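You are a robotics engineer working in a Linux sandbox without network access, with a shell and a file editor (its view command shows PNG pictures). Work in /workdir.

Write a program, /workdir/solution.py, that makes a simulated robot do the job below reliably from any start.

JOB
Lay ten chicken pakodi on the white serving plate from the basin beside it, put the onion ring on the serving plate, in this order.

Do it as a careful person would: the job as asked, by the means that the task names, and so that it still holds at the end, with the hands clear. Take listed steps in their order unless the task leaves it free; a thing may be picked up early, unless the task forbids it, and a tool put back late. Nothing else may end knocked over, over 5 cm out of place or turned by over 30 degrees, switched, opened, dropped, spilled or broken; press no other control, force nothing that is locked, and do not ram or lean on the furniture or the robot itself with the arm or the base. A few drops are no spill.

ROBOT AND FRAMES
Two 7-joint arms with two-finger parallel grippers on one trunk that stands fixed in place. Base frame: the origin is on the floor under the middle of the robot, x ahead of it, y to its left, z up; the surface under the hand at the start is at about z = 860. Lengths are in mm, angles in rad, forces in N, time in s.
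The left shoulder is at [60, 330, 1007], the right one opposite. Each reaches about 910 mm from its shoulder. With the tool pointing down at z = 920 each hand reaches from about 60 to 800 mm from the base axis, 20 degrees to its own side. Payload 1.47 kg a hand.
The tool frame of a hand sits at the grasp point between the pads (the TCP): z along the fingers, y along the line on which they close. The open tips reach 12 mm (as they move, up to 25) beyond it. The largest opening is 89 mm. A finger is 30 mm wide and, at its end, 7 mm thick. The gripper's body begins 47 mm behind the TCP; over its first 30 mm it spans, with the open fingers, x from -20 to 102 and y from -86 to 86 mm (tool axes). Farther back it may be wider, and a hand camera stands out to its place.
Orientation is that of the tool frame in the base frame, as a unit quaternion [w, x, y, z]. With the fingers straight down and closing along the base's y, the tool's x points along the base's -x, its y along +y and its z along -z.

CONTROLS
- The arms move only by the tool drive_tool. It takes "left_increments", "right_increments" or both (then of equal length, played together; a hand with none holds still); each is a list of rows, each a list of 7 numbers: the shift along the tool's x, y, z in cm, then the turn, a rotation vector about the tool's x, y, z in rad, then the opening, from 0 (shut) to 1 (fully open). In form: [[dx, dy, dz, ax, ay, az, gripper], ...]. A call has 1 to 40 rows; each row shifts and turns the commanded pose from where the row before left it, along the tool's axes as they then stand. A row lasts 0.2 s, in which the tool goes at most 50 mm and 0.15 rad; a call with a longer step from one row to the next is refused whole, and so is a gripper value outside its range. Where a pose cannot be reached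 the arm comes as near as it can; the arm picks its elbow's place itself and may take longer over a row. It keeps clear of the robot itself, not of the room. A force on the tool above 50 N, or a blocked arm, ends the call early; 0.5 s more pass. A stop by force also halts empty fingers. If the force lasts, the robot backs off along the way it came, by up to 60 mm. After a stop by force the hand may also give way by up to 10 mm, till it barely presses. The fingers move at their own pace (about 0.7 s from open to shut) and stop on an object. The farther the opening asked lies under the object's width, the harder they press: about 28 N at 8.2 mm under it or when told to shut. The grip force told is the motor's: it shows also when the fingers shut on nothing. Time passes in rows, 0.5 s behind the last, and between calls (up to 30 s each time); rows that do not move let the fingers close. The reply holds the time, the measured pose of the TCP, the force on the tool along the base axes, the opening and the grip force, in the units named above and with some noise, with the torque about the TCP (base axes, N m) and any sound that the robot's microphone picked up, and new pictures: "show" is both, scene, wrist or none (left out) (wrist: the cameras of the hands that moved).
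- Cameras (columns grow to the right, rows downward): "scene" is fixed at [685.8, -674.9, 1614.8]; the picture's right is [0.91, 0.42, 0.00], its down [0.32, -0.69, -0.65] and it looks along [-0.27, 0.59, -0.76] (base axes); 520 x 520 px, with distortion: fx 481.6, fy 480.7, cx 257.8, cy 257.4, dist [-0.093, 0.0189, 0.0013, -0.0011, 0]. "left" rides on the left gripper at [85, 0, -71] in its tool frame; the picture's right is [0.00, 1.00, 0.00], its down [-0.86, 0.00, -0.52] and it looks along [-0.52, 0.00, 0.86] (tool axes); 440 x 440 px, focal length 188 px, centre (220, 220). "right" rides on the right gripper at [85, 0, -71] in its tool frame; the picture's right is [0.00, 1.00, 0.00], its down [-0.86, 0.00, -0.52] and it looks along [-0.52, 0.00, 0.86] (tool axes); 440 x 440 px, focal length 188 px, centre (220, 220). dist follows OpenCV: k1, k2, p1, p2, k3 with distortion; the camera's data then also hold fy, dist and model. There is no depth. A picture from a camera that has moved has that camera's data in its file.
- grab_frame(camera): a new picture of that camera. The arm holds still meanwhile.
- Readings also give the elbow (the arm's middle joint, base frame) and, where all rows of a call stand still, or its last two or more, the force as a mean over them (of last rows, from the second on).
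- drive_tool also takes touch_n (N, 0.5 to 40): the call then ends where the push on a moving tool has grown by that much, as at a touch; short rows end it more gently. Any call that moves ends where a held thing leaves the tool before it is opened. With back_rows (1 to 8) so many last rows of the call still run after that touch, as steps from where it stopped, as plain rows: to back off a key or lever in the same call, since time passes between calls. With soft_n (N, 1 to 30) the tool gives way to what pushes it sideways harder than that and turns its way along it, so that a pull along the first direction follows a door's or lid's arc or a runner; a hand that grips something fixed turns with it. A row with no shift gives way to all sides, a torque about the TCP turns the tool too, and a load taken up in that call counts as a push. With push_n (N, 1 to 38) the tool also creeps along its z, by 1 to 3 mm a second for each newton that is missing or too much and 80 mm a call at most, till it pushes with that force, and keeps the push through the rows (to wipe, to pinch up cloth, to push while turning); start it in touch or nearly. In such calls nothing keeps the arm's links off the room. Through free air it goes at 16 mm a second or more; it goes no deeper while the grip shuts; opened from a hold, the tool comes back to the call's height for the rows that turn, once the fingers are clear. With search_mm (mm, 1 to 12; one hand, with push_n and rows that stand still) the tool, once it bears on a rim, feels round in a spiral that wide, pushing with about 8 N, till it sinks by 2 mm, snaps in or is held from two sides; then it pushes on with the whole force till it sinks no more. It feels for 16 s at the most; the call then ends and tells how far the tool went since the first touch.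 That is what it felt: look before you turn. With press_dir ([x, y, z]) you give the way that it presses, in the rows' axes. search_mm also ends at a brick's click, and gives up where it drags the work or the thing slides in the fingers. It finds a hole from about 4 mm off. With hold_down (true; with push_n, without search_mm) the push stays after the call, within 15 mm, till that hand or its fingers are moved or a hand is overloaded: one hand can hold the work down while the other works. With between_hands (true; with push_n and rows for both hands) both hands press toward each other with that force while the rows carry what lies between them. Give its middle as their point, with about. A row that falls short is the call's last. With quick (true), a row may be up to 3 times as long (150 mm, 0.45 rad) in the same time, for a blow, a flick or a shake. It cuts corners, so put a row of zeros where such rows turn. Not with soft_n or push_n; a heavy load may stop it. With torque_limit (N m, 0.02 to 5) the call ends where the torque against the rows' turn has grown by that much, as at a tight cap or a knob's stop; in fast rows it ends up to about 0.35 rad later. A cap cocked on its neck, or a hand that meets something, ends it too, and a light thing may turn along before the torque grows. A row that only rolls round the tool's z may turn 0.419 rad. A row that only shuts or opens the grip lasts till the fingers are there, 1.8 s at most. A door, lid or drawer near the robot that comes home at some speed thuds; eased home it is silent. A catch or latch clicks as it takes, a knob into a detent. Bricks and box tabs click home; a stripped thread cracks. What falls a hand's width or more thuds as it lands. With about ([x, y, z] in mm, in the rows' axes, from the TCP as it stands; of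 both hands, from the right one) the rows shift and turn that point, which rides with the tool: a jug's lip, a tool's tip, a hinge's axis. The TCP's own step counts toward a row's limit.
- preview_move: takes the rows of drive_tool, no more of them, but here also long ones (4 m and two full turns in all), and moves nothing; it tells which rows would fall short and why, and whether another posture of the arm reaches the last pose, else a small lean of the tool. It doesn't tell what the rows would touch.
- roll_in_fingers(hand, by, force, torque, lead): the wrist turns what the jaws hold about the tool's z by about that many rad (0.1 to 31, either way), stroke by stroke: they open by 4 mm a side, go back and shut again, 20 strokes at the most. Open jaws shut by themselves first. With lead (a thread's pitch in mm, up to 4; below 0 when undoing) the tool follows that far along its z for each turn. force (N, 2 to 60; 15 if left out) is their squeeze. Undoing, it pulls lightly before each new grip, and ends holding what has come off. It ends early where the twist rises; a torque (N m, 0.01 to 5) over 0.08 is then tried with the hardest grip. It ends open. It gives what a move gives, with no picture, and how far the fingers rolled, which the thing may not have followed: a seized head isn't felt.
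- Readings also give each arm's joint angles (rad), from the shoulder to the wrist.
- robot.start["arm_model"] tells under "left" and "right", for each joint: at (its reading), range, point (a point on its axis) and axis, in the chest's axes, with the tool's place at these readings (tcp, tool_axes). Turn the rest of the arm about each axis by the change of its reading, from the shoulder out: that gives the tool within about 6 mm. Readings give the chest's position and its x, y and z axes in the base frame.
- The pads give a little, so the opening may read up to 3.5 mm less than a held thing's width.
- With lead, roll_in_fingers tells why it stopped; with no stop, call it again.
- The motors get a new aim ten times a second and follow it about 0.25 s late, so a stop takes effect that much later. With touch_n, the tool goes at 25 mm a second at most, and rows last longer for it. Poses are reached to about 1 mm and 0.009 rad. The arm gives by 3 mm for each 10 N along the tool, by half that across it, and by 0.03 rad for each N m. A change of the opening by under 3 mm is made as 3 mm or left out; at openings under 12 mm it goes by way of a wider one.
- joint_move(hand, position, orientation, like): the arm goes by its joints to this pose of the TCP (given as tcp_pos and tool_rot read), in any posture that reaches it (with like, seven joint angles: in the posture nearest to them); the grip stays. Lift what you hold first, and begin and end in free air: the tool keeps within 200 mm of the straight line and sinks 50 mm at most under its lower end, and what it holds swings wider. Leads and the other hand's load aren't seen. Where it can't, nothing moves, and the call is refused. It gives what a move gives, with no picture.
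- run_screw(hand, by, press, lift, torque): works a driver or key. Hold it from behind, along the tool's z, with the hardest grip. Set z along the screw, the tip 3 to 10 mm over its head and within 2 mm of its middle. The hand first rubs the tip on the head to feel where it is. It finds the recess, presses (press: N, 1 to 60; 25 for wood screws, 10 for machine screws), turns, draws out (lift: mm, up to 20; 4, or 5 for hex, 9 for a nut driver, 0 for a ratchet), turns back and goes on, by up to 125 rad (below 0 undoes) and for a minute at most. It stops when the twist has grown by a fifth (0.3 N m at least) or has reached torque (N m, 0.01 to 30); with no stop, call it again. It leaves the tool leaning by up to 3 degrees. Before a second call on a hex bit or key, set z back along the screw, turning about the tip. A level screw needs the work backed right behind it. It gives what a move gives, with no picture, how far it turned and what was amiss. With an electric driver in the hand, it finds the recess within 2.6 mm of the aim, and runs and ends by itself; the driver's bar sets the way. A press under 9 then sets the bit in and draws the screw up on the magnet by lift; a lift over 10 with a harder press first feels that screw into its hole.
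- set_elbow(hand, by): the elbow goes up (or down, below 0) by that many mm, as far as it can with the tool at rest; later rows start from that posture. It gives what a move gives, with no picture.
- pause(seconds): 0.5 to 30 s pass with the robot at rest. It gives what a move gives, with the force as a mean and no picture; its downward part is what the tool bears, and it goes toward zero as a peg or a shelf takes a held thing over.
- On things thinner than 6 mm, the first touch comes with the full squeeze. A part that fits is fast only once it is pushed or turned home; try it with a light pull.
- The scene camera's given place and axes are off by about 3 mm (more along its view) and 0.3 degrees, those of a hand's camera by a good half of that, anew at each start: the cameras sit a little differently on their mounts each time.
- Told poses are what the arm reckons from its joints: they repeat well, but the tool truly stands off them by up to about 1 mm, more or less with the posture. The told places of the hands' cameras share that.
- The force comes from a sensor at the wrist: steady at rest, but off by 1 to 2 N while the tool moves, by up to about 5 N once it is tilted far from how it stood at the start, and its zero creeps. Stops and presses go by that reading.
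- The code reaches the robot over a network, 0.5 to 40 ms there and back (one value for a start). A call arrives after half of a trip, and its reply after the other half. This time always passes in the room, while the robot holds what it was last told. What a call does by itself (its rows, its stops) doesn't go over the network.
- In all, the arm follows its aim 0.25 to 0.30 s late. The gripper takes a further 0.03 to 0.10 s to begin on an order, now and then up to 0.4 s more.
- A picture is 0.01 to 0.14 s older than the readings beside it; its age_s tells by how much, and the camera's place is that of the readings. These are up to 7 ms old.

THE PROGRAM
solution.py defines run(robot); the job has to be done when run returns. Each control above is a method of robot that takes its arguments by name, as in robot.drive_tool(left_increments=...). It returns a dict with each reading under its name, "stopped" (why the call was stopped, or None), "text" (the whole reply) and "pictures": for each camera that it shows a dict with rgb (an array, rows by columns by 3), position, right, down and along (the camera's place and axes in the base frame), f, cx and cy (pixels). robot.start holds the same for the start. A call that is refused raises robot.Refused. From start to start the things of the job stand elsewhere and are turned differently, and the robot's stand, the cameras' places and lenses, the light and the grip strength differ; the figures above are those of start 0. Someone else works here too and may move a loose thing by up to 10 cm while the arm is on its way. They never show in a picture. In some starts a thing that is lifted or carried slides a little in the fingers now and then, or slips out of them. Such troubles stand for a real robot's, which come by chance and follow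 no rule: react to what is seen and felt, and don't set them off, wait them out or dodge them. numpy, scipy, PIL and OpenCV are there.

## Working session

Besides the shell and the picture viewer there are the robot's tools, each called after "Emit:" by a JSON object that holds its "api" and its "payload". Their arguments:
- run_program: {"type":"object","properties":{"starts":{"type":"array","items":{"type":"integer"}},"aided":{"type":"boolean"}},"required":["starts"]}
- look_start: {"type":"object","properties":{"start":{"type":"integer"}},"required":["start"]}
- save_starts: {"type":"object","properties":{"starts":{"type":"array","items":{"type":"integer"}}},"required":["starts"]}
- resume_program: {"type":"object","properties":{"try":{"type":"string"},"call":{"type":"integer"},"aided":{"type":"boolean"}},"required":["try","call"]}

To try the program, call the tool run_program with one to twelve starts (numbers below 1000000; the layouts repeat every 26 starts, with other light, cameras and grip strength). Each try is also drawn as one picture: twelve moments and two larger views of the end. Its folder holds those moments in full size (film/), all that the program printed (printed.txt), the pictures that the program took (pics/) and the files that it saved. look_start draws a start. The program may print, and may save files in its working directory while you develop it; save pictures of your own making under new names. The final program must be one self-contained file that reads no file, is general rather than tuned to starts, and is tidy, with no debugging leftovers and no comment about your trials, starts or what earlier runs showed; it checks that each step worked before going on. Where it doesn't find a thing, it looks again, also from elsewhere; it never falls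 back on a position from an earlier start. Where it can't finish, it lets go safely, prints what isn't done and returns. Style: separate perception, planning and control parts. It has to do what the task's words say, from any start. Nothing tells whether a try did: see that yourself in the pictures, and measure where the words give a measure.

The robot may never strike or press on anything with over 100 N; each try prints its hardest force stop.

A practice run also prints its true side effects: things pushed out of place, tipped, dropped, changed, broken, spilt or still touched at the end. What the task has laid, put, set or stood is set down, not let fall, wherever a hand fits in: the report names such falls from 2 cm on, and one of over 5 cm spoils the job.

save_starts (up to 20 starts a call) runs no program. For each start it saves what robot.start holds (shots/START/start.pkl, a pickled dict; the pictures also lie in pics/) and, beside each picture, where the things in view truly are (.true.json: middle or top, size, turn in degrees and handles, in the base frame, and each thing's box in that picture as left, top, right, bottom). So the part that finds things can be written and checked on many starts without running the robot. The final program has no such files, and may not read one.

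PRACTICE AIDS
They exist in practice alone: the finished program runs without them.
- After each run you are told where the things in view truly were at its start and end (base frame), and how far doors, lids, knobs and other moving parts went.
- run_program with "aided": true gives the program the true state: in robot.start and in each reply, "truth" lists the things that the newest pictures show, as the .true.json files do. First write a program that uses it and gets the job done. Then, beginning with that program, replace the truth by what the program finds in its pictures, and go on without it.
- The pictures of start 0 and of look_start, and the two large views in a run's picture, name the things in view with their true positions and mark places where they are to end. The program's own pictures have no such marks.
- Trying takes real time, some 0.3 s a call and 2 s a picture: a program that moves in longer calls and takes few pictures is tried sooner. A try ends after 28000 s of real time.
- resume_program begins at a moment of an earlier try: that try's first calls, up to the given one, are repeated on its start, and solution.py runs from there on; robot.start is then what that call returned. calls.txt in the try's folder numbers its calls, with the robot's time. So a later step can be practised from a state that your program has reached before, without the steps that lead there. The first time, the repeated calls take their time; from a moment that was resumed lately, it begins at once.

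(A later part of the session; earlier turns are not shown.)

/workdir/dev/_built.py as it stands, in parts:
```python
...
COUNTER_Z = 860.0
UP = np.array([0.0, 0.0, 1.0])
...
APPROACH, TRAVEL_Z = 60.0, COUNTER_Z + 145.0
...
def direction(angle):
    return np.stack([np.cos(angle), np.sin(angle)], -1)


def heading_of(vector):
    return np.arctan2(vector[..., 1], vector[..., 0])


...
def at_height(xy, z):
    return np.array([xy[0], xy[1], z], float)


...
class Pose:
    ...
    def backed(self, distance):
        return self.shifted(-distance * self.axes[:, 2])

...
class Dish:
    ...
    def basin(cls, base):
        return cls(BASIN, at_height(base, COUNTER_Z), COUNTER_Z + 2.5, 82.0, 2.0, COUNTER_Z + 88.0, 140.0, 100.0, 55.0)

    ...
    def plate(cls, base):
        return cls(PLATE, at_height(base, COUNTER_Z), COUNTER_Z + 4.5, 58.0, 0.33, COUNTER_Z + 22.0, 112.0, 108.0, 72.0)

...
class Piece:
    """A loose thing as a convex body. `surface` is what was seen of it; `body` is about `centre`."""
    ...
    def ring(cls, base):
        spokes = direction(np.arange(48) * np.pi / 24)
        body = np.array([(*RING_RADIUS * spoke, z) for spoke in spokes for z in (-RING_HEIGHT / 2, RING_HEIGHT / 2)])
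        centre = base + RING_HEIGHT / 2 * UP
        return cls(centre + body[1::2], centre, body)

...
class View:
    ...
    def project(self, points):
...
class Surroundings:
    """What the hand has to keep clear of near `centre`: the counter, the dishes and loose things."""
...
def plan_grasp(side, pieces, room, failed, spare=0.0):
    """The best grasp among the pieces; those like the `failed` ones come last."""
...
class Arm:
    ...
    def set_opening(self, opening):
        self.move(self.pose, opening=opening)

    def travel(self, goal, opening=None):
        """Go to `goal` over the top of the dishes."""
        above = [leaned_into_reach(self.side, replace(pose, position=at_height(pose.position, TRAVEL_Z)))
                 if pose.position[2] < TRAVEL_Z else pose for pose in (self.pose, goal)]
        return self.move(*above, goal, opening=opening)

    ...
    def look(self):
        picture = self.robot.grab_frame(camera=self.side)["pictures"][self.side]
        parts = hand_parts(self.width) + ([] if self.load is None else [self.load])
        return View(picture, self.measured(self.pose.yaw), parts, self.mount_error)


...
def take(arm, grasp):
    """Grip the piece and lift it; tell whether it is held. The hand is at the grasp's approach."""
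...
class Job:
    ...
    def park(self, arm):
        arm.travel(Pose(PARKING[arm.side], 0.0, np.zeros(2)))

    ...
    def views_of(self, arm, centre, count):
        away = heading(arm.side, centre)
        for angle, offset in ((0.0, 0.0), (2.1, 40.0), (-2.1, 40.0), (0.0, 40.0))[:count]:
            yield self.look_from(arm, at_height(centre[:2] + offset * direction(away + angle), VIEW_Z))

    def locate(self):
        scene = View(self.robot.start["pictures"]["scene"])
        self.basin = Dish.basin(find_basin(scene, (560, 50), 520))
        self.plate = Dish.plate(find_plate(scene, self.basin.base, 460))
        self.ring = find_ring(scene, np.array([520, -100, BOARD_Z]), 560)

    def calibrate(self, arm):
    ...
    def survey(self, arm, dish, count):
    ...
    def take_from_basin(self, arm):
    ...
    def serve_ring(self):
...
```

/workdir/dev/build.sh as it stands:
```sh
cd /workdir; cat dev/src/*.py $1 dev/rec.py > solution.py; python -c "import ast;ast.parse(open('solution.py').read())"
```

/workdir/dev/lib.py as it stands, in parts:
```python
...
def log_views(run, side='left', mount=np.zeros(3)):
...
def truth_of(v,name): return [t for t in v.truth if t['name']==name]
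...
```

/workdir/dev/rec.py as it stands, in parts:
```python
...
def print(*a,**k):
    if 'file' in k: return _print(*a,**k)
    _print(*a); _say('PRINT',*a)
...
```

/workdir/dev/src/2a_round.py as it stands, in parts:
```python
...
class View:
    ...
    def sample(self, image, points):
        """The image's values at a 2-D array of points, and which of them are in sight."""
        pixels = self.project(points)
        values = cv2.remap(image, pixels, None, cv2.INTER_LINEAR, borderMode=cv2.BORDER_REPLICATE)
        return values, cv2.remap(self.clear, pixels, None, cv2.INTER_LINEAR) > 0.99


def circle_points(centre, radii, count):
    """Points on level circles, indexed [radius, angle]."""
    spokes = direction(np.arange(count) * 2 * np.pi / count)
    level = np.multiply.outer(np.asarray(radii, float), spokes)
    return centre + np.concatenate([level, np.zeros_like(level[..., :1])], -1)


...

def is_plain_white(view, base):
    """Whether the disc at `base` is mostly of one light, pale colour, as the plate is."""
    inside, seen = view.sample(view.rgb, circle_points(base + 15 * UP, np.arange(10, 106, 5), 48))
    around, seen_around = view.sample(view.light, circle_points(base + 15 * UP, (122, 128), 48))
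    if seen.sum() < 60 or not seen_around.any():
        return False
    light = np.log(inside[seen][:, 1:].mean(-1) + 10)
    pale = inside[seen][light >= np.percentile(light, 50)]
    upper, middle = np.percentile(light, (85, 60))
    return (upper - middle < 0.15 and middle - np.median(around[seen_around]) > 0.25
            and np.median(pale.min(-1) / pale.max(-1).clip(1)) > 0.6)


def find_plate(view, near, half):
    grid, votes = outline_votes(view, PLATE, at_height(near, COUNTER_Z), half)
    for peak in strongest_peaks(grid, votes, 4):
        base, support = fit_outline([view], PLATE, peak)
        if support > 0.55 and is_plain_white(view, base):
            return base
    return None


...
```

View /workdir/dev/a.png

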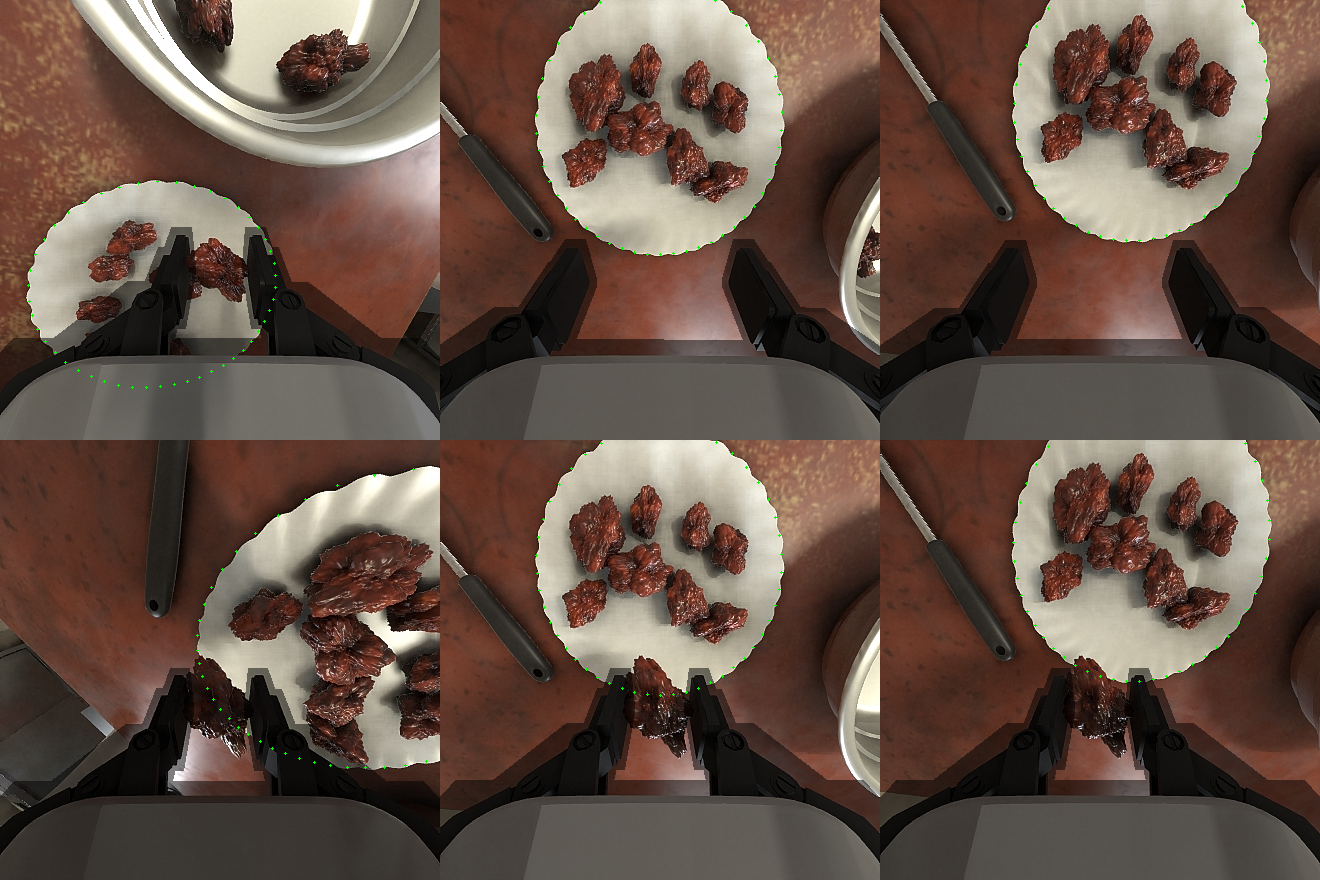

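```bash
cd /workdir && python - <<'E'
import sys; sys.path.insert(0,'dev')
from lib import *
ims=[]
for run in ['008_start1','009_start2','009_start19','009_start22','009_start24','009_start12','012_start19']:
  for side in ('left','right'):
    try: V,log=log_views(run,side)
    except Exception as e: print(run,e); continue
    best=None
    for v in V:
        t=truth_of(v,'onion ring') if v.truth else []
        if t:
            if not ims and best is None: print(t[0])
            p=np.array([x for k,x in t[0].items() if k.startswith(('cent','mid'))][0]); d=np.linalg.norm(p-v.position); px=v.project(p)
            if 40<px[0]<400 and 40<px[1]<330 and (best is None or d<best[0]): best=(d,v,px)
    if best:
        d,v,px=best; print(run,side,round(d),px)
        x,y=px.astype(int); ims.append(cv2.resize(v.rgb[y-40:y+40,x-40:x+40].astype(np.uint8),None,fx=4,fy=4,interpolation=cv2.INTER_CUBIC))
while len(ims)%4: ims.append(ims[0]*0)
cv2.imwrite('dev/a.png',np.vstack([np.hstack(ims[i:i+4]) for i in range(0,len(ims),4)])[...,::-1])
E
ls runs/00[3-7]*/ | head -40
```

```text
{'name': 'onion ring', 'centre': [514.0, -416.0, 887.0], 'size': [45.0, 43.0, 15.0], 'yaw': -87.0, 'tilt': 0, 'foot_top_z': [880.0, 895.0]}
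{'name': 'onion ring', 'centre': [514.0, -416.0, 887.0], 'size': [45.0, 43.0, 15.0], 'yaw': -87.0, 'tilt': 0, 'foot_top_z': [880.0, 895.0]}
{'name': 'onion ring', 'centre': [514.0, -416.0, 887.0], 'size': [45.0, 43.0, 15.0], 'yaw': -87.0, 'tilt': 0, 'foot_top_z': [880.0, 895.0]}
{'name': 'onion ring', 'centre': [514.0, -416.0, 887.0], 'size': [45.0, 43.0, 15.0], 'yaw': -87.0, 'tilt': 0, 'foot_top_z': [880.0, 895.0]}
{'name': 'onion ring', 'centre': [514.0, -416.0, 887.0], 'size': [45.0, 43.0, 15.0], 'yaw': -87.0, 'tilt': 0, 'foot_top_z': [880.0, 895.0]}
{'name': 'onion ring', 'centre': [514.0, -416.0, 887.0], 'size': [45.0, 43.0, 15.0], 'yaw': -87.0, 'tilt': 0, 'foot_top_z': [880.0, 895.0]}
{'name': 'onion ring', 'centre': [514.0, -416.0, 887.0], 'size': [45.0, 43.0, 15.0], 'yaw': -87.0, 'tilt': 0, 'foot_top_z': [880.0, 895.0]}
{'name': 'onion ring', 'centre': [514.0, -416.0, 887.0], 'size': [45.0, 43.0, 15.0], 'yaw': -87.0, 'tilt': 0, 'foot_top_z': [880.0, 895.0]}
{'name': 'onion ring', 'centre': [445.0, -315.0, 887.0], 'size': [45.0, 43.0, 15.0], 'yaw': -94.0, 'tilt': 0, 'foot_top_z': [880.0, 895.0]}
{'name': 'onion ring', 'centre': [445.0, -315.0, 887.0], 'size': [45.0, 43.0, 15.0], 'yaw': -94.0, 'tilt': 0, 'foot_top_z': [880.0, 895.0]}
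{'name': 'onion ring', 'centre': [445.0, -315.0, 887.0], 'size': [45.0, 43.0, 15.0], 'yaw': -94.0, 'tilt': 0, 'foot_top_z': [880.0, 895.0]}
{'name': 'onion ring', 'centre': [445.0, -315.0, 887.0], 'size': [45.0, 43.0, 15.0], 'yaw': -94.0, 'tilt': 0, 'foot_top_z': [880.0, 895.0]}
{'name': 'onion ring', 'centre': [445.0, -315.0, 887.0], 'size': [45.0, 43.0, 15.0], 'yaw': -94.0, 'tilt': 0, 'foot_top_z': [880.0, 895.0]}
{'name': 'onion ring', 'centre': [445.0, -315.0, 887.0], 'size': [45.0, 43.0, 15.0], 'yaw': -94.0, 'tilt': 0, 'foot_top_z': [880.0, 895.0]}
{'name': 'onion ring', 'centre': [445.0, -315.0, 887.0], 'size': [45.0, 43.0, 15.0], 'yaw': -94.0, 'tilt': 0, 'foot_top_z': [880.0, 895.0]}
{'name': 'onion ring', 'centre': [445.0, -315.0, 887.0], 'size': [45.0, 43.0, 15.0], 'yaw': -94.0, 'tilt': 0, 'foot_top_z': [880.0, 895.0]}
{'name': 'onion ring', 'centre': [487.0, -233.0, 887.0], 'size': [45.0, 43.0, 15.0], 'yaw': -90.0, 'tilt': 0, 'foot_top_z': [880.0, 895.0]}
{'name': 'onion ring', 'centre': [487.0, -233.0, 887.0], 'size': [45.0, 43.0, 15.0], 'yaw': -90.0, 'tilt': 0, 'foot_top_z': [880.0, 895.0]}
{'name': 'onion ring', 'centre': [487.0, -233.0, 887.0], 'size': [45.0, 43.0, 15.0], 'yaw': -90.0, 'tilt': 0, 'foot_top_z': [880.0, 895.0]}
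{'name': 'onion ring', 'centre': [487.0, -233.0, 887.0], 'size': [45.0, 43.0, 15.0], 'yaw': -90.0, 'tilt': 0, 'foot_top_z': [880.0, 895.0]}
{'name': 'onion ring', 'centre': [487.0, -233.0, 887.0], 'size': [45.0, 43.0, 15.0], 'yaw': -90.0, 'tilt': 0, 'foot_top_z': [880.0, 895.0]}
{'name': 'onion ring', 'centre': [487.0, -233.0, 887.0], 'size': [45.0, 43.0, 15.0], 'yaw': -90.0, 'tilt': 0, 'foot_top_z': [880.0, 895.0]}
{'name': 'onion ring', 'centre': [487.0, -233.0, 887.0], 'size': [45.0, 43.0, 15.0], 'yaw': -90.0, 'tilt': 0, 'foot_top_z': [880.0, 895.0]}
{'name': 'onion ring', 'centre': [487.0, -233.0, 887.0], 'size': [45.0, 43.0, 15.0], 'yaw': -90.0, 'tilt': 0, 'foot_top_z': [880.0, 895.0]}
{'name': 'onion ring', 'centre': [463.0, -334.0, 887.0], 'size': [45.0, 43.0, 15.0], 'yaw': -101.0, 'tilt': 0, 'foot_top_z': [880.0, 895.0]}
{'name': 'onion ring', 'centre': [463.0, -334.0, 887.0], 'size': [45.0, 43.0, 15.0], 'yaw': -101.0, 'tilt': 0, 'foot_top_z': [880.0, 895.0]}
{'name': 'onion ring', 'centre': [463.0, -334.0, 887.0], 'size': [45.0, 43.0, 15.0], 'yaw': -101.0, 'tilt': 0, 'foot_top_z': [880.0, 895.0]}
{'name': 'onion ring', 'centre': [463.0, -334.0, 887.0], 'size': [45.0, 43.0, 15.0], 'yaw': -101.0, 'tilt': 0, 'foot_top_z': [880.0, 895.0]}
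{'name': 'onion ring', 'centre': [463.0, -334.0, 887.0], 'size': [45.0, 43.0, 15.0], 'yaw': -101.0, 'tilt': 0, 'foot_top_z': [880.0, 895.0]}
{'name': 'onion ring', 'centre': [463.0, -334.0, 887.0], 'size': [45.0, 43.0, 15.0], 'yaw': -101.0, 'tilt': 0, 'foot_top_z': [880.0, 895.0]}
{'name': 'onion ring', 'centre': [463.0, -334.0, 887.0], 'size': [45.0, 43.0, 15.0], 'yaw': -101.0, 'tilt': 0, 'foot_top_z': [880.0, 895.0]}
{'name': 'onion ring', 'centre': [463.0, -334.0, 887.0], 'size': [45.0, 43.0, 15.0], 'yaw': -101.0, 'tilt': 0, 'foot_top_z': [880.0, 895.0]}
{'name': 'onion ring', 'centre': [556.0, -251.0, 887.0], 'size': [45.0, 43.0, 15.0], 'yaw': -81.0, 'tilt': 0, 'foot_top_z': [880.0, 895.0]}
{'name': 'onion ring', 'centre': [556.0, -251.0, 887.0], 'size': [45.0, 43.0, 15.0], 'yaw': -81.0, 'tilt': 0, 'foot_top_z': [880.0, 895.0]}
{'name': 'onion ring', 'centre': [556.0, -251.0, 887.0], 'size': [45.0, 43.0, 15.0], 'yaw': -81.0, 'tilt': 0, 'foot_top_z': [880.0, 895.0]}
{'name': 'onion ring', 'centre': [556.0, -251.0, 887.0], 'size': [45.0, 43.0, 15.0], 'yaw': -81.0, 'tilt': 0, 'foot_top_z': [880.0, 895.0]}
{'name': 'onion ring', 'centre': [556.0, -251.0, 887.0], 'size': [45.0, 43.0, 15.0], 'yaw': -81.0, 'tilt': 0, 'foot_top_z': [880.0, 895.0]}
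{'name': 'onion ring', 'centre': [556.0, -251.0, 887.0], 'size': [45.0, 43.0, 15.0], 'yaw': -81.0, 'tilt': 0, 'foot_top_z': [880.0, 895.0]}
{'name': 'onion ring', 'centre': [556.0, -251.0, 887.0], 'size': [45.0, 43.0, 15.0], 'yaw': -81.0, 'tilt': 0, 'foot_top_z': [880.0, 895.0]}
{'name': 'onion ring', 'centre': [556.0, -251.0, 887.0], 'size': [45.0, 43.0, 15.0], 'yaw': -81.0, 'tilt': 0, 'foot_top_z': [880.0, 895.0]}
{'name': 'onion ring', 'centre': [533.0, -254.0, 887.0], 'size': [45.0, 43.0, 15.0], 'yaw': -88.0, 'tilt': 0, 'foot_top_z': [880.0, 895.0]}
{'name': 'onion ring', 'centre': [487.0, -233.0, 887.0], 'size': [45.0, 43.0, 15.0], 'yaw': -90.0, 'tilt': 0, 'foot_top_z': [880.0, 895.0]}
{'name': 'onion ring', 'centre': [487.0, -233.0, 887.0], 'size': [45.0, 43.0, 15.0], 'yaw': -90.0, 'tilt': 0, 'foot_top_z': [880.0, 895.0]}
{'name': 'onion ring', 'centre': [487.0, -233.0, 887.0], 'size': [45.0, 43.0, 15.0], 'yaw': -90.0, 'tilt': 0, 'foot_top_z': [880.0, 895.0]}
{'name': 'onion ring', 'centre': [487.0, -233.0, 887.0], 'size': [45.0, 43.0, 15.0], 'yaw': -90.0, 'tilt': 0, 'foot_top_z': [880.0, 895.0]}
{'name': 'onion ring', 'centre': [487.0, -233.0, 887.0], 'size': [45.0, 43.0, 15.0], 'yaw': -90.0, 'tilt': 0, 'foot_top_z': [880.0, 895.0]}
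{'name': 'onion ring', 'centre': [487.0, -233.0, 887.0], 'size': [45.0, 43.0, 15.0], 'yaw': -90.0, 'tilt': 0, 'foot_top_z': [880.0, 895.0]}
{'name': 'onion ring', 'centre': [487.0, -233.0, 887.0], 'size': [45.0, 43.0, 15.0], 'yaw': -90.0, 'tilt': 0, 'foot_top_z': [880.0, 895.0]}
{'name': 'onion ring', 'centre': [487.0, -233.0, 887.0], 'size': [45.0, 43.0, 15.0], 'yaw': -90.0, 'tilt': 0, 'foot_top_z': [880.0, 895.0]}
{'name': 'onion ring', 'centre': [487.0, -233.0, 887.0], 'size': [45.0, 43.0, 15.0], 'yaw': -90.0, 'tilt': 0, 'foot_top_z': [880.0, 895.0]}
{'name': 'onion ring', 'centre': [487.0, -233.0, 887.0], 'size': [45.0, 43.0, 15.0], 'yaw': -90.0, 'tilt': 0, 'foot_top_z': [880.0, 895.0]}
{'name': 'onion ring', 'centre': [487.0, -233.0, 887.0], 'size': [45.0, 43.0, 15.0], 'yaw': -90.0, 'tilt': 0, 'foot_top_z': [880.0, 895.0]}
{'name': 'onion ring', 'centre': [487.0, -233.0, 887.0], 'size': [45.0, 43.0, 15.0], 'yaw': -90.0, 'tilt': 0, 'foot_top_z': [880.0, 895.0]}
{'name': 'onion ring', 'centre': [487.0, -233.0, 887.0], 'size': [45.0, 43.0, 15.0], 'yaw': -90.0, 'tilt': 0, 'foot_top_z': [880.0, 895.0]}
{'name': 'onion ring', 'centre': [487.0, -233.0, 887.0], 'size': [45.0, 43.0, 15.0], 'yaw': -90.0, 'tilt': 0, 'foot_top_z': [880.0, 895.0]}
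{'name': 'onion ring', 'centre': [487.0, -233.0, 887.0], 'size': [45.0, 43.0, 15.0], 'yaw': -90.0, 'tilt': 0, 'foot_top_z': [880.0, 895.0]}
{'name': 'onion ring', 'centre': [487.0, -233.0, 887.0], 'size': [45.0, 43.0, 15.0], 'yaw': -90.0, 'tilt': 0, 'foot_top_z': [880.0, 895.0]}
{'name': 'onion ring', 'centre': [487.0, -233.0, 887.0], 'size': [45.0, 43.0, 15.0], 'yaw': -90.0, 'tilt': 0, 'foot_top_z': [880.0, 895.0]}
{'name': 'onion ring', 'centre': [487.0, -233.0, 887.0], 'size': [45.0, 43.0, 15.0], 'yaw': -90.0, 'tilt': 0, 'foot_top_z': [880.0, 895.0]}
{'name': 'onion ring', 'centre': [487.0, -233.0, 887.0], 'size': [45.0, 43.0, 15.0], 'yaw': -90.0, 'tilt': 0, 'foot_top_z': [880.0, 895.0]}
{'name': 'onion ring', 'centre': [487.0, -233.0, 887.0], 'size': [45.0, 43.0, 15.0], 'yaw': -90.0, 'tilt': 0, 'foot_top_z': [880.0, 895.0]}
{'name': 'onion ring', 'centre': [487.0, -233.0, 887.0], 'size': [45.0, 43.0, 15.0], 'yaw': -90.0, 'tilt': 0, 'foot_top_z': [880.0, 895.0]}
{'name': 'onion ring', 'centre': [487.0, -233.0, 887.0], 'size': [45.0, 43.0, 15.0], 'yaw': -90.0, 'tilt': 0, 'foot_top_z': [880.0, 895.0]}
{'name': 'onion ring', 'centre': [487.0, -233.0, 887.0], 'size': [45.0, 43.0, 15.0], 'yaw': -90.0, 'tilt': 0, 'foot_top_z': [880.0, 895.0]}
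{'name': 'onion ring', 'centre': [487.0, -233.0, 887.0], 'size': [45.0, 43.0, 15.0], 'yaw': -90.0, 'tilt': 0, 'foot_top_z': [880.0, 895.0]}
{'name': 'onion ring', 'centre': [487.0, -233.0, 887.0], 'size': [45.0, 43.0, 15.0], 'yaw': -90.0, 'tilt': 0, 'foot_top_z': [880.0, 895.0]}
{'name': 'onion ring', 'centre': [487.0, -233.0, 887.0], 'size': [45.0, 43.0, 15.0], 'yaw': -90.0, 'tilt': 0, 'foot_top_z': [880.0, 895.0]}
{'name': 'onion ring', 'centre': [487.0, -233.0, 887.0], 'size': [45.0, 43.0, 15.0], 'yaw': -90.0, 'tilt': 0, 'foot_top_z': [880.0, 895.0]}
{'name': 'onion ring', 'centre': [487.0, -233.0, 887.0], 'size': [45.0, 43.0, 15.0], 'yaw': -90.0, 'tilt': 0, 'foot_top_z': [880.0, 895.0]}
{'name': 'onion ring', 'centre': [487.0, -233.0, 887.0], 'size': [45.0, 43.0, 15.0], 'yaw': -90.0, 'tilt': 0, 'foot_top_z': [880.0, 895.0]}
{'name': 'onion ring', 'centre': [487.0, -233.0, 887.0], 'size': [45.0, 43.0, 15.0], 'yaw': -90.0, 'tilt': 0, 'foot_top_z': [880.0, 895.0]}
{'name': 'onion ring', 'centre': [487.0, -233.0, 887.0], 'size': [45.0, 43.0, 15.0], 'yaw': -90.0, 'tilt': 0, 'foot_top_z': [880.0, 895.0]}
{'name': 'onion ring', 'centre': [487.0, -233.0, 887.0], 'size': [45.0, 43.0, 15.0], 'yaw': -90.0, 'tilt': 0, 'foot_top_z': [880.0, 895.0]}
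{'name': 'onion ring', 'centre': [487.0, -233.0, 887.0], 'size': [45.0, 43.0, 15.0], 'yaw': -90.0, 'tilt': 0, 'foot_top_z': [880.0, 895.0]}
{'name': 'onion ring', 'centre': [487.0, -233.0, 887.0], 'size': [45.0, 43.0, 15.0], 'yaw': -90.0, 'tilt': 0, 'foot_top_z': [880.0, 895.0]}
{'name': 'onion ring', 'centre': [487.0, -233.0, 887.0], 'size': [45.0, 43.0, 15.0], 'yaw': -90.0, 'tilt': 0, 'foot_top_z': [880.0, 895.0]}
{'name': 'onion ring', 'centre': [487.0, -233.0, 887.0], 'size': [45.0, 43.0, 15.0], 'yaw': -90.0, 'tilt': 0, 'foot_top_z': [880.0, 895.0]}
{'name': 'onion ring', 'centre': [487.0, -233.0, 887.0], 'size': [45.0, 43.0, 15.0], 'yaw': -90.0, 'tilt': 0, 'foot_top_z': [880.0, 895.0]}
{'name': 'onion ring', 'centre': [487.0, -233.0, 887.0], 'size': [45.0, 43.0, 15.0], 'yaw': -90.0, 'tilt': 0, 'foot_top_z': [880.0, 895.0]}
{'name': 'onion ring', 'centre': [487.0, -233.0, 887.0], 'size': [45.0, 43.0, 15.0], 'yaw': -90.0, 'tilt': 0, 'foot_top_z': [880.0, 895.0]}
{'name': 'onion ring', 'centre': [487.0, -233.0, 887.0], 'size': [45.0, 43.0, 15.0], 'yaw': -90.0, 'tilt': 0, 'foot_top_z': [880.0, 895.0]}
{'name': 'onion ring', 'centre': [487.0, -233.0, 887.0], 'size': [45.0, 43.0, 15.0], 'yaw': -90.0, 'tilt': 0, 'foot_top_z': [880.0, 895.0]}
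{'name': 'onion ring', 'centre': [487.0, -233.0, 887.0], 'size': [45.0, 43.0, 15.0], 'yaw': -90.0, 'tilt': 0, 'foot_top_z': [880.0, 895.0]}
{'name': 'onion ring', 'centre': [487.0, -233.0, 887.0], 'size': [45.0, 43.0, 15.0], 'yaw': -90.0, 'tilt': 0, 'foot_top_z': [880.0, 895.0]}
{'name': 'onion ring', 'centre': [487.0, -233.0, 887.0], 'size': [45.0, 43.0, 15.0], 'yaw': -90.0, 'tilt': 0, 'foot_top_z': [880.0, 895.0]}
{'name': 'onion ring', 'centre': [487.0, -233.0, 887.0], 'size': [45.0, 43.0, 15.0], 'yaw': -90.0, 'tilt': 0, 'foot_top_z': [880.0, 895.0]}
{'name': 'onion ring', 'centre': [487.0, -233.0, 887.0], 'size': [45.0, 43.0, 15.0], 'yaw': -90.0, 'tilt': 0, 'foot_top_z': [880.0, 895.0]}
{'name': 'onion ring', 'centre': [487.0, -233.0, 887.0], 'size': [45.0, 43.0, 15.0], 'yaw': -90.0, 'tilt': 0, 'foot_top_z': [880.0, 895.0]}
{'name': 'onion ring', 'centre': [487.0, -233.0, 887.0], 'size': [45.0, 43.0, 15.0], 'yaw': -90.0, 'tilt': 0, 'foot_top_z': [880.0, 895.0]}
{'name': 'onion ring', 'centre': [487.0, -233.0, 887.0], 'size': [45.0, 43.0, 15.0], 'yaw': -90.0, 'tilt': 0, 'foot_top_z': [880.0, 895.0]}
{'name': 'onion ring', 'centre': [487.0, -233.0, 887.0], 'size': [45.0, 43.0, 15.0], 'yaw': -90.0, 'tilt': 0, 'foot_top_z': [880.0, 895.0]}
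{'name': 'onion ring', 'centre': [487.0, -233.0, 887.0], 'size': [45.0, 43.0, 15.0], 'yaw': -90.0, 'tilt': 0, 'foot_top_z': [880.0, 895.0]}
{'name': 'onion ring', 'centre': [487.0, -233.0, 887.0], 'size': [45.0, 43.0, 15.0], 'yaw': -90.0, 'tilt': 0, 'foot_top_z': [880.0, 895.0]}
{'name': 'onion ring', 'centre': [487.0, -233.0, 887.0], 'size': [45.0, 43.0, 15.0], 'yaw': -90.0, 'tilt': 0, 'foot_top_z': [880.0, 895.0]}
{'name': 'onion ring', 'centre': [487.0, -233.0, 887.0], 'size': [45.0, 43.0, 15.0], 'yaw': -90.0, 'tilt': 0, 'foot_top_z': [880.0, 895.0]}
{'name': 'onion ring', 'centre': [487.0, -233.0, 887.0], 'size': [45.0, 43.0, 15.0], 'yaw': -90.0, 'tilt': 0, 'foot_top_z': [880.0, 895.0]}
{'name': 'onion ring', 'centre': [487.0, -233.0, 887.0], 'size': [45.0, 43.0, 15.0], 'yaw': -90.0, 'tilt': 0, 'foot_top_z': [880.0, 895.0]}
{'name': 'onion ring', 'centre': [487.0, -233.0, 887.0], 'size': [45.0, 43.0, 15.0], 'yaw': -90.0, 'tilt': 0, 'foot_top_z': [880.0, 895.0]}
{'name': 'onion ring', 'centre': [487.0, -233.0, 887.0], 'size': [45.0, 43.0, 15.0], 'yaw': -90.0, 'tilt': 0, 'foot_top_z': [880.0, 895.0]}
{'name': 'onion ring', 'centre': [487.0, -233.0, 887.0], 'size': [45.0, 43.0, 15.0], 'yaw': -90.0, 'tilt': 0, 'foot_top_z': [880.0, 895.0]}
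{'name': 'onion ring', 'centre': [487.0, -233.0, 887.0], 'size': [45.0, 43.0, 15.0], 'yaw': -90.0, 'tilt': 0, 'foot_top_z': [880.0, 895.0]}
{'name': 'onion ring', 'centre': [487.0, -233.0, 887.0], 'size': [45.0, 43.0, 15.0], 'yaw': -90.0, 'tilt': 0, 'foot_top_z': [880.0, 895.0]}
{'name': 'onion ring', 'centre': [487.0, -233.0, 887.0], 'size': [45.0, 43.0, 15.0], 'yaw': -90.0, 'tilt': 0, 'foot_top_z': [880.0, 895.0]}
{'name': 'onion ring', 'centre': [487.0, -233.0, 887.0], 'size': [45.0, 43.0, 15.0], 'yaw': -90.0, 'tilt': 0, 'foot_top_z': [880.0, 895.0]}
{'name': 'onion ring', 'centre': [487.0, -233.0, 887.0], 'size': [45.0, 43.0, 15.0], 'yaw': -90.0, 'tilt': 0, 'foot_top_z': [880.0, 895.0]}
{'name': 'onion ring', 'centre': [487.0, -233.0, 887.0], 'size': [45.0, 43.0, 15.0], 'yaw': -90.0, 'tilt': 0, 'foot_top_z': [880.0, 895.0]}
{'name': 'onion ring', 'centre': [487.0, -233.0, 887.0], 'size': [45.0, 43.0, 15.0], 'yaw': -90.0, 'tilt': 0, 'foot_top_z': [880.0, 895.0]}
{'name': 'onion ring', 'centre': [487.0, -233.0, 887.0], 'size': [45.0, 43.0, 15.0], 'yaw': -90.0, 'tilt': 0, 'foot_top_z': [880.0, 895.0]}
{'name': 'onion ring', 'centre': [487.0, -233.0, 887.0], 'size': [45.0, 43.0, 15.0], 'yaw': -90.0, 'tilt': 0, 'foot_top_z': [880.0, 895.0]}
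{'name': 'onion ring', 'centre': [487.0, -233.0, 887.0], 'size': [45.0, 43.0, 15.0], 'yaw': -90.0, 'tilt': 0, 'foot_top_z': [880.0, 895.0]}
{'name': 'onion ring', 'centre': [487.0, -233.0, 887.0], 'size': [45.0, 43.0, 15.0], 'yaw': -90.0, 'tilt': 0, 'foot_top_z': [880.0, 895.0]}
{'name': 'onion ring', 'centre': [487.0, -233.0, 887.0], 'size': [45.0, 43.0, 15.0], 'yaw': -90.0, 'tilt': 0, 'foot_top_z': [880.0, 895.0]}
{'name': 'onion ring', 'centre': [487.0, -233.0, 887.0], 'size': [45.0, 43.0, 15.0], 'yaw': -90.0, 'tilt': 0, 'foot_top_z': [880.0, 895.0]}
{'name': 'onion ring', 'centre': [487.0, -233.0, 887.0], 'size': [45.0, 43.0, 15.0], 'yaw': -90.0, 'tilt': 0, 'foot_top_z': [880.0, 895.0]}
{'name': 'onion ring', 'centre': [487.0, -233.0, 887.0], 'size': [45.0, 43.0, 15.0], 'yaw': -90.0, 'tilt': 0, 'foot_top_z': [880.0, 895.0]}
{'name': 'onion ring', 'centre': [487.0, -233.0, 887.0], 'size': [45.0, 43.0, 15.0], 'yaw': -90.0, 'tilt': 0, 'foot_top_z': [880.0, 895.0]}
{'name': 'onion ring', 'centre': [487.0, -233.0, 887.0], 'size': [45.0, 43.0, 15.0], 'yaw': -90.0, 'tilt': 0, 'foot_top_z': [880.0, 895.0]}
{'name': 'onion ring', 'centre': [487.0, -233.0, 887.0], 'size': [45.0, 43.0, 15.0], 'yaw': -90.0, 'tilt': 0, 'foot_top_z': [880.0, 895.0]}
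{'name': 'onion ring', 'centre': [487.0, -233.0, 887.0], 'size': [45.0, 43.0, 15.0], 'yaw': -90.0, 'tilt': 0, 'foot_top_z': [880.0, 895.0]}
{'name': 'onion ring', 'centre': [487.0, -233.0, 887.0], 'size': [45.0, 43.0, 15.0], 'yaw': -90.0, 'tilt': 0, 'foot_top_z': [880.0, 895.0]}
{'name': 'onion ring', 'centre': [487.0, -233.0, 887.0], 'size': [45.0, 43.0, 15.0], 'yaw': -90.0, 'tilt': 0, 'foot_top_z': [880.0, 895.0]}
{'name': 'onion ring', 'centre': [487.0, -233.0, 887.0], 'size': [45.0, 43.0, 15.0], 'yaw': -90.0, 'tilt': 0, 'foot_top_z': [880.0, 895.0]}
{'name': 'onion ring', 'centre': [487.0, -233.0, 887.0], 'size': [45.0, 43.0, 15.0], 'yaw': -90.0, 'tilt': 0, 'foot_top_z': [880.0, 895.0]}
{'name': 'onion ring', 'centre': [487.0, -233.0, 887.0], 'size': [45.0, 43.0, 15.0], 'yaw': -90.0, 'tilt': 0, 'foot_top_z': [880.0, 895.0]}
{'name': 'onion ring', 'centre': [487.0, -233.0, 887.0], 'size': [45.0, 43.0, 15.0], 'yaw': -90.0, 'tilt': 0, 'foot_top_z': [880.0, 895.0]}
{'name': 'onion ring', 'centre': [487.0, -233.0, 887.0], 'size': [45.0, 43.0, 15.0], 'yaw': -90.0, 'tilt': 0, 'foot_top_z': [880.0, 895.0]}
{'name': 'onion ring', 'centre': [487.0, -233.0, 887.0], 'size': [45.0, 43.0, 15.0], 'yaw': -90.0, 'tilt': 0, 'foot_top_z': [880.0, 895.0]}
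{'name': 'onion ring', 'centre': [487.0, -233.0, 887.0], 'size': [45.0, 43.0, 15.0], 'yaw': -90.0, 'tilt': 0, 'foot_top_z': [880.0, 895.0]}
{'name': 'onion ring', 'centre': [487.0, -233.0, 887.0], 'size': [45.0, 43.0, 15.0], 'yaw': -90.0, 'tilt': 0, 'foot_top_z': [880.0, 895.0]}
{'name': 'onion ring', 'centre': [487.0, -233.0, 887.0], 'size': [45.0, 43.0, 15.0], 'yaw': -90.0, 'tilt': 0, 'foot_top_z': [880.0, 895.0]}
{'name': 'onion ring', 'centre': [487.0, -233.0, 887.0], 'size': [45.0, 43.0, 15.0], 'yaw': -90.0, 'tilt': 0, 'foot_top_z': [880.0, 895.0]}
{'name': 'onion ring', 'centre': [487.0, -233.0, 887.0], 'size': [45.0, 43.0, 15.0], 'yaw': -90.0, 'tilt': 0, 'foot_top_z': [880.0, 895.0]}
{'name': 'onion ring', 'centre': [487.0, -233.0, 887.0], 'size': [45.0, 43.0, 15.0], 'yaw': -90.0, 'tilt': 0, 'foot_top_z': [880.0, 895.0]}
{'name': 'onion ring', 'centre': [487.0, -233.0, 887.0], 'size': [45.0, 43.0, 15.0], 'yaw': -90.0, 'tilt': 0, 'foot_top_z': [880.0, 895.0]}
{'name': 'onion ring', 'centre': [487.0, -233.0, 887.0], 'size': [45.0, 43.0, 15.0], 'yaw': -90.0, 'tilt': 0, 'foot_top_z': [880.0, 895.0]}
{'name': 'onion ring', 'centre': [487.0, -233.0, 887.0], 'size': [45.0, 43.0, 15.0], 'yaw': -90.0, 'tilt': 0, 'foot_top_z': [880.0, 895.0]}
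{'name': 'onion ring', 'centre': [487.0, -233.0, 887.0], 'size': [45.0, 43.0, 15.0], 'yaw': -90.0, 'tilt': 0, 'foot_top_z': [880.0, 895.0]}
{'name': 'onion ring', 'centre': [487.0, -233.0, 887.0], 'size': [45.0, 43.0, 15.0], 'yaw': -90.0, 'tilt': 0, 'foot_top_z': [880.0, 895.0]}
{'name': 'onion ring', 'centre': [487.0, -233.0, 887.0], 'size': [45.0, 43.0, 15.0], 'yaw': -90.0, 'tilt': 0, 'foot_top_z': [880.0, 895.0]}
{'name': 'onion ring', 'centre': [487.0, -233.0, 887.0], 'size': [45.0, 43.0, 15.0], 'yaw': -90.0, 'tilt': 0, 'foot_top_z': [880.0, 895.0]}
{'name': 'onion ring', 'centre': [487.0, -233.0, 887.0], 'size': [45.0, 43.0, 15.0], 'yaw': -90.0, 'tilt': 0, 'foot_top_z': [880.0, 895.0]}
{'name': 'onion ring', 'centre': [487.0, -233.0, 887.0], 'size': [45.0, 43.0, 15.0], 'yaw': -90.0, 'tilt': 0, 'foot_top_z': [880.0, 895.0]}
{'name': 'onion ring', 'centre': [487.0, -233.0, 887.0], 'size': [45.0, 43.0, 15.0], 'yaw': -90.0, 'tilt': 0, 'foot_top_z': [880.0, 895.0]}
{'name': 'onion ring', 'centre': [487.0, -233.0, 887.0], 'size': [45.0, 43.0, 15.0], 'yaw': -90.0, 'tilt': 0, 'foot_top_z': [880.0, 895.0]}
{'name': 'onion ring', 'centre': [487.0, -233.0, 887.0], 'size': [45.0, 43.0, 15.0], 'yaw': -90.0, 'tilt': 0, 'foot_top_z': [880.0, 895.0]}
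{'name': 'onion ring', 'centre': [487.0, -233.0, 887.0], 'size': [45.0, 43.0, 15.0], 'yaw': -90.0, 'tilt': 0, 'foot_top_z': [880.0, 895.0]}
{'name': 'onion ring', 'centre': [487.0, -233.0, 887.0], 'size': [45.0, 43.0, 15.0], 'yaw': -90.0, 'tilt': 0, 'foot_top_z': [880.0, 895.0]}
{'name': 'onion ring', 'centre': [487.0, -233.0, 887.0], 'size': [45.0, 43.0, 15.0], 'yaw': -90.0, 'tilt': 0, 'foot_top_z': [880.0, 895.0]}
{'name': 'onion ring', 'centre': [487.0, -233.0, 887.0], 'size': [45.0, 43.0, 15.0], 'yaw': -90.0, 'tilt': 0, 'foot_top_z': [880.0, 895.0]}
{'name': 'onion ring', 'centre': [487.0, -233.0, 887.0], 'size': [45.0, 43.0, 15.0], 'yaw': -90.0, 'tilt': 0, 'foot_top_z': [880.0, 895.0]}
{'name': 'onion ring', 'centre': [487.0, -233.0, 887.0], 'size': [45.0, 43.0, 15.0], 'yaw': -90.0, 'tilt': 0, 'foot_top_z': [880.0, 895.0]}
{'name': 'onion ring', 'centre': [487.0, -233.0, 887.0], 'size': [45.0, 43.0, 15.0], 'yaw': -90.0, 'tilt': 0, 'foot_top_z': [880.0, 895.0]}
{'name': 'onion ring', 'centre': [487.0, -233.0, 887.0], 'size': [45.0, 43.0, 15.0], 'yaw': -90.0, 'tilt': 0, 'foot_top_z': [880.0, 895.0]}
{'name': 'onion ring', 'centre': [487.0, -233.0, 887.0], 'size': [45.0, 43.0, 15.0], 'yaw': -90.0, 'tilt': 0, 'foot_top_z': [880.0, 895.0]}
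{'name': 'onion ring', 'centre': [487.0, -233.0, 887.0], 'size': [45.0, 43.0, 15.0], 'yaw': -90.0, 'tilt': 0, 'foot_top_z': [880.0, 895.0]}
{'name': 'onion ring', 'centre': [487.0, -233.0, 887.0], 'size': [45.0, 43.0, 15.0], 'yaw': -90.0, 'tilt': 0, 'foot_top_z': [880.0, 895.0]}
{'name': 'onion ring', 'centre': [487.0, -233.0, 887.0], 'size': [45.0, 43.0, 15.0], 'yaw': -90.0, 'tilt': 0, 'foot_top_z': [880.0, 895.0]}
{'name': 'onion ring', 'centre': [487.0, -233.0, 887.0], 'size': [45.0, 43.0, 15.0], 'yaw': -90.0, 'tilt': 0, 'foot_top_z': [880.0, 895.0]}
{'name': 'onion ring', 'centre': [487.0, -233.0, 887.0], 'size': [45.0, 43.0, 15.0], 'yaw': -90.0, 'tilt': 0, 'foot_top_z': [880.0, 895.0]}
{'name': 'onion ring', 'centre': [487.0, -233.0, 887.0], 'size': [45.0, 43.0, 15.0], 'yaw': -90.0, 'tilt': 0, 'foot_top_z': [880.0, 895.0]}
{'name': 'onion ring', 'centre': [487.0, -233.0, 887.0], 'size': [45.0, 43.0, 15.0], 'yaw': -90.0, 'tilt': 0, 'foot_top_z': [880.0, 895.0]}
{'name': 'onion ring', 'centre': [487.0, -233.0, 887.0], 'size': [45.0, 43.0, 15.0], 'yaw': -90.0, 'tilt': 0, 'foot_top_z': [880.0, 895.0]}
{'name': 'onion ring', 'centre': [487.0, -233.0, 887.0], 'size': [45.0, 43.0, 15.0], 'yaw': -90.0, 'tilt': 0, 'foot_top_z': [880.0, 895.0]}
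{'name': 'onion ring', 'centre': [487.0, -233.0, 887.0], 'size': [45.0, 43.0, 15.0], 'yaw': -90.0, 'tilt': 0, 'foot_top_z': [880.0, 895.0]}
{'name': 'onion ring', 'centre': [487.0, -233.0, 887.0], 'size': [45.0, 43.0, 15.0], 'yaw': -90.0, 'tilt': 0, 'foot_top_z': [880.0, 895.0]}
{'name': 'onion ring', 'centre': [487.0, -233.0, 887.0], 'size': [45.0, 43.0, 15.0], 'yaw': -90.0, 'tilt': 0, 'foot_top_z': [880.0, 895.0]}
{'name': 'onion ring', 'centre': [487.0, -233.0, 887.0], 'size': [45.0, 43.0, 15.0], 'yaw': -90.0, 'tilt': 0, 'foot_top_z': [880.0, 895.0]}
{'name': 'onion ring', 'centre': [487.0, -233.0, 887.0], 'size': [45.0, 43.0, 15.0], 'yaw': -90.0, 'tilt': 0, 'foot_top_z': [880.0, 895.0]}
{'name': 'onion ring', 'centre': [487.0, -233.0, 887.0], 'size': [45.0, 43.0, 15.0], 'yaw': -90.0, 'tilt': 0, 'foot_top_z': [880.0, 895.0]}
{'name': 'onion ring', 'centre': [487.0, -233.0, 887.0], 'size': [45.0, 43.0, 15.0], 'yaw': -90.0, 'tilt': 0, 'foot_top_z': [880.0, 895.0]}
{'name': 'onion ring', 'centre': [487.0, -233.0, 887.0], 'size': [45.0, 43.0, 15.0], 'yaw': -90.0, 'tilt': 0, 'foot_top_z': [880.0, 895.0]}
{'name': 'onion ring', 'centre': [487.0, -233.0, 887.0], 'size': [45.0, 43.0, 15.0], 'yaw': -90.0, 'tilt': 0, 'foot_top_z': [880.0, 895.0]}
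{'name': 'onion ring', 'centre': [487.0, -233.0, 887.0], 'size': [45.0, 43.0, 15.0], 'yaw': -90.0, 'tilt': 0, 'foot_top_z': [880.0, 895.0]}
{'name': 'onion ring', 'centre': [487.0, -233.0, 887.0], 'size': [45.0, 43.0, 15.0], 'yaw': -90.0, 'tilt': 0, 'foot_top_z': [880.0, 895.0]}
{'name': 'onion ring', 'centre': [487.0, -233.0, 887.0], 'size': [45.0, 43.0, 15.0], 'yaw': -90.0, 'tilt': 0, 'foot_top_z': [880.0, 895.0]}
{'name': 'onion ring', 'centre': [487.0, -233.0, 887.0], 'size': [45.0, 43.0, 15.0], 'yaw': -90.0, 'tilt': 0, 'foot_top_z': [880.0, 895.0]}
{'name': 'onion ring', 'centre': [487.0, -233.0, 887.0], 'size': [45.0, 43.0, 15.0], 'yaw': -90.0, 'tilt': 0, 'foot_top_z': [880.0, 895.0]}
{'name': 'onion ring', 'centre': [487.0, -233.0, 887.0], 'size': [45.0, 43.0, 15.0], 'yaw': -90.0, 'tilt': 0, 'foot_top_z': [880.0, 895.0]}
{'name': 'onion ring', 'centre': [487.0, -233.0, 887.0], 'size': [45.0, 43.0, 15.0], 'yaw': -90.0, 'tilt': 0, 'foot_top_z': [880.0, 895.0]}
{'name': 'onion ring', 'centre': [487.0, -233.0, 887.0], 'size': [45.0, 43.0, 15.0], 'yaw': -90.0, 'tilt': 0, 'foot_top_z': [880.0, 895.0]}
{'name': 'onion ring', 'centre': [487.0, -233.0, 887.0], 'size': [45.0, 43.0, 15.0], 'yaw': -90.0, 'tilt': 0, 'foot_top_z': [880.0, 895.0]}
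{'name': 'onion ring', 'centre': [487.0, -233.0, 887.0], 'size': [45.0, 43.0, 15.0], 'yaw': -90.0, 'tilt': 0, 'foot_top_z': [880.0, 895.0]}
{'name': 'onion ring', 'centre': [487.0, -233.0, 887.0], 'size': [45.0, 43.0, 15.0], 'yaw': -90.0, 'tilt': 0, 'foot_top_z': [880.0, 895.0]}
{'name': 'onion ring', 'centre': [487.0, -233.0, 887.0], 'size': [45.0, 43.0, 15.0], 'yaw': -90.0, 'tilt': 0, 'foot_top_z': [880.0, 895.0]}
{'name': 'onion ring', 'centre': [487.0, -233.0, 887.0], 'size': [45.0, 43.0, 15.0], 'yaw': -90.0, 'tilt': 0, 'foot_top_z': [880.0, 895.0]}
{'name': 'onion ring', 'centre': [487.0, -233.0, 887.0], 'size': [45.0, 43.0, 15.0], 'yaw': -90.0, 'tilt': 0, 'foot_top_z': [880.0, 895.0]}
{'name': 'onion ring', 'centre': [487.0, -233.0, 887.0], 'size': [45.0, 43.0, 15.0], 'yaw': -90.0, 'tilt': 0, 'foot_top_z': [880.0, 895.0]}
{'name': 'onion ring', 'centre': [487.0, -233.0, 887.0], 'size': [45.0, 43.0, 15.0], 'yaw': -90.0, 'tilt': 0, 'foot_top_z': [880.0, 895.0]}
{'name': 'onion ring', 'centre': [487.0, -233.0, 887.0], 'size': [45.0, 43.0, 15.0], 'yaw': -90.0, 'tilt': 0, 'foot_top_z': [880.0, 895.0]}
{'name': 'onion ring', 'centre': [487.0, -233.0, 887.0], 'size': [45.0, 43.0, 15.0], 'yaw': -90.0, 'tilt': 0, 'foot_top_z': [880.0, 895.0]}
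{'name': 'onion ring', 'centre': [487.0, -233.0, 887.0], 'size': [45.0, 43.0, 15.0], 'yaw': -90.0, 'tilt': 0, 'foot_top_z': [880.0, 895.0]}
{'name': 'onion ring', 'centre': [487.0, -233.0, 887.0], 'size': [45.0, 43.0, 15.0], 'yaw': -90.0, 'tilt': 0, 'foot_top_z': [880.0, 895.0]}
{'name': 'onion ring', 'centre': [487.0, -233.0, 887.0], 'size': [45.0, 43.0, 15.0], 'yaw': -90.0, 'tilt': 0, 'foot_top_z': [880.0, 895.0]}
runs/003_start0/:
calls.txt
film
film.png
log.pkl
pics
printed.txt
solution.py

runs/004_start0/:
calls.txt
film
film.png
log.pkl
pics
printed.txt
solution.py

runs/005_start5/:
calls.txt
film
film.png
log.pkl
pics
printed.txt
solution.py

runs/006_start1/:
film
film.png
log.pkl
pics
printed.txt
solution.py

runs/006_start10/:
calls.txt
film
film.png
log.pklTraceback (most recent call last):
  File "<stdin>", line 19, in <module>
    return _nx.concatenate(arrs, 0, dtype=dtype, casting=casting)
           ~~~~~~~~~~~~~~~^^^^^^^^^^^^^^^^^^^^^^^^^^^^^^^^^^^^^^^
ValueError: need at least one array to concatenate
```

```bash
cd /workdir && python - <<'E'
import re
p='dev/src/2a_round.py'; s=open(p).read()
a=s.index('def is_plain_white'); b=s.index('def find_plate')
s=s[:a]+'''def has_white_border(view, base):
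    """Whether the border of the disc at `base` is mostly of one light, pale colour, as the plate's is."""
    inside, seen = view.sample(view.rgb, circle_points(base + 18 * UP, np.arange(76, 106, 4), 48))
    around, seen_around = view.sample(view.light, circle_points(base + 18 * UP, (122, 128), 48))
    if seen.sum() < 40 or not seen_around.any():
        return False
    light = np.log(inside[seen][:, 1:].mean(-1) + 10)
    pale = inside[seen][light >= np.median(light)]
    upper, middle = np.percentile(light, (85, 60))
    return (upper - middle < 0.2 and middle - np.median(around[seen_around]) > 0.25
            and np.median(pale.min(-1) / pale.max(-1).clip(1)) > 0.6)


'''+s[b:]
s=s.replace('is_plain_white','has_white_border')
open(p,'w').write(s)
E
cat > dev/collect2.py <<'E'


def run(robot):
    job=Job(robot); job.locate()
    L,R=job.arms['left'],job.arms['right']
    job.park(R); job.calibrate(L)
    job.plate,job.on_plate=job.survey(L,job.plate,3)
    h=heading_of(job.plate.base-job.basin.base)
    for r,a in ((152,0.0),(165,0.55),(140,-0.7)):
        g=job.take_from_basin(L)
        L.travel(replace(L.pose,position=at_height(job.basin.base[:2]+r*direction(h+a),TRAVEL_Z),lean=np.zeros(2)))
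        L.set_opening(L.width+15); L.load=None
    for a in (0,0.8,-0.8):
        print('stray views',a)
        list(job.views_of(L,at_height(job.basin.base[:2]+215*direction(h+a),COUNTER_Z),4))
    job.plate,job.on_plate=job.survey(L,job.plate,3)
    print('ring')
    job.serve_ring()
    def truth(arm):
        t=robot.grab_frame(camera=arm.side)['truth']; t=[x for x in t if x['name']=='onion ring'][0]; print(t); return np.array(t['centre'])-7.5*UP
    def fetch(c):
        list(job.views_of(L,c,3)); c=truth(L); ring=Piece.ring(c)
        room=Surroundings([job.basin,job.plate],c,[ring.cover]+[p.cover for p in job.on_plate])
        g=plan_grasp('left',[ring],room,[]); L.travel(g.pose.backed(APPROACH),opening=g.opening); L.look(); take(L,g); L.look(); return g
    for spot in (job.basin.base[:2]+175*direction(h+0.9),job.basin.base[:2]):
        fetch(job.plate.base if spot[0]!=job.basin.base[0] else last)
        L.travel(replace(L.pose,position=at_height(spot,TRAVEL_Z),lean=np.zeros(2)))
        L.set_opening(L.width+15); L.load=None; last=at_height(spot,COUNTER_Z)
    list(job.views_of(L,job.basin.base,4)); truth(L)
E
cat dev/t9.py; python dev/t9.py | tail -4; sh dev/build.sh dev/collect2.py
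```

```text
import sys; sys.path.insert(0,'/workdir/dev')
from lib import S
import pickle,json,numpy as np,time
for s in range(26):
    d=pickle.load(open(f'shots/{s}/start.pkl','rb'))
    t=json.load(open(f'shots/{s}/pics/000_scene.true.json'))['things']
    g=lambda n:np.mean([x['centre'] for x in t if x['name']==n],0)
    v=S.View(d['pictures']['scene']); t0=time.time()
    b=S.find_basin(v,(560,50),520); p=S.find_plate(v,b,460) if b is not None else None; r=S.find_ring(v,np.array([520,-100,880.]),560)
    f=lambda a,n:None if a is None else np.round(a[:2]-g(n)[:2],1)
    print(s,f(b,'chicken pakodi'),f(p,'serving plate'),f(r,'onion ring'), [None if x is None else round(S.fit_outline([v],o,x)[1],2) for x,o in((b,S.BASIN),(p,S.PLATE),(r,S.RING))], r is not None and round(S.ring_likeness(v,r),2),round(time.time()-t0,1))
22 [-0.8 10.5] [ 0.9 10.3] [-2.   5.3] [np.float64(0.2), np.float64(0.75), np.float64(0.98)] 1.0 0.9
23 [-3.3  9.7] [-1.8  3.3] [-0.4  7.6] [np.float64(0.55), np.float64(1.0), np.float64(0.83)] 0.84 0.9
24 [-2.4 -1.9] [-0.8 -3.3] [ -0.4 -10.5] [np.float64(0.61), np.float64(1.0), np.float64(0.79)] 0.82 0.9
25 [ 3.8 10.1] [5.  5.3] [7.5 7.1] [np.float64(0.61), np.float64(1.0), np.float64(0.88)] 0.84 0.9
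```

```bash
cd /workdir && python dev/t9.py | awk '/None/{n++} END{print n+0, "misses of", NR}'
```

```text
0 misses of 26
```

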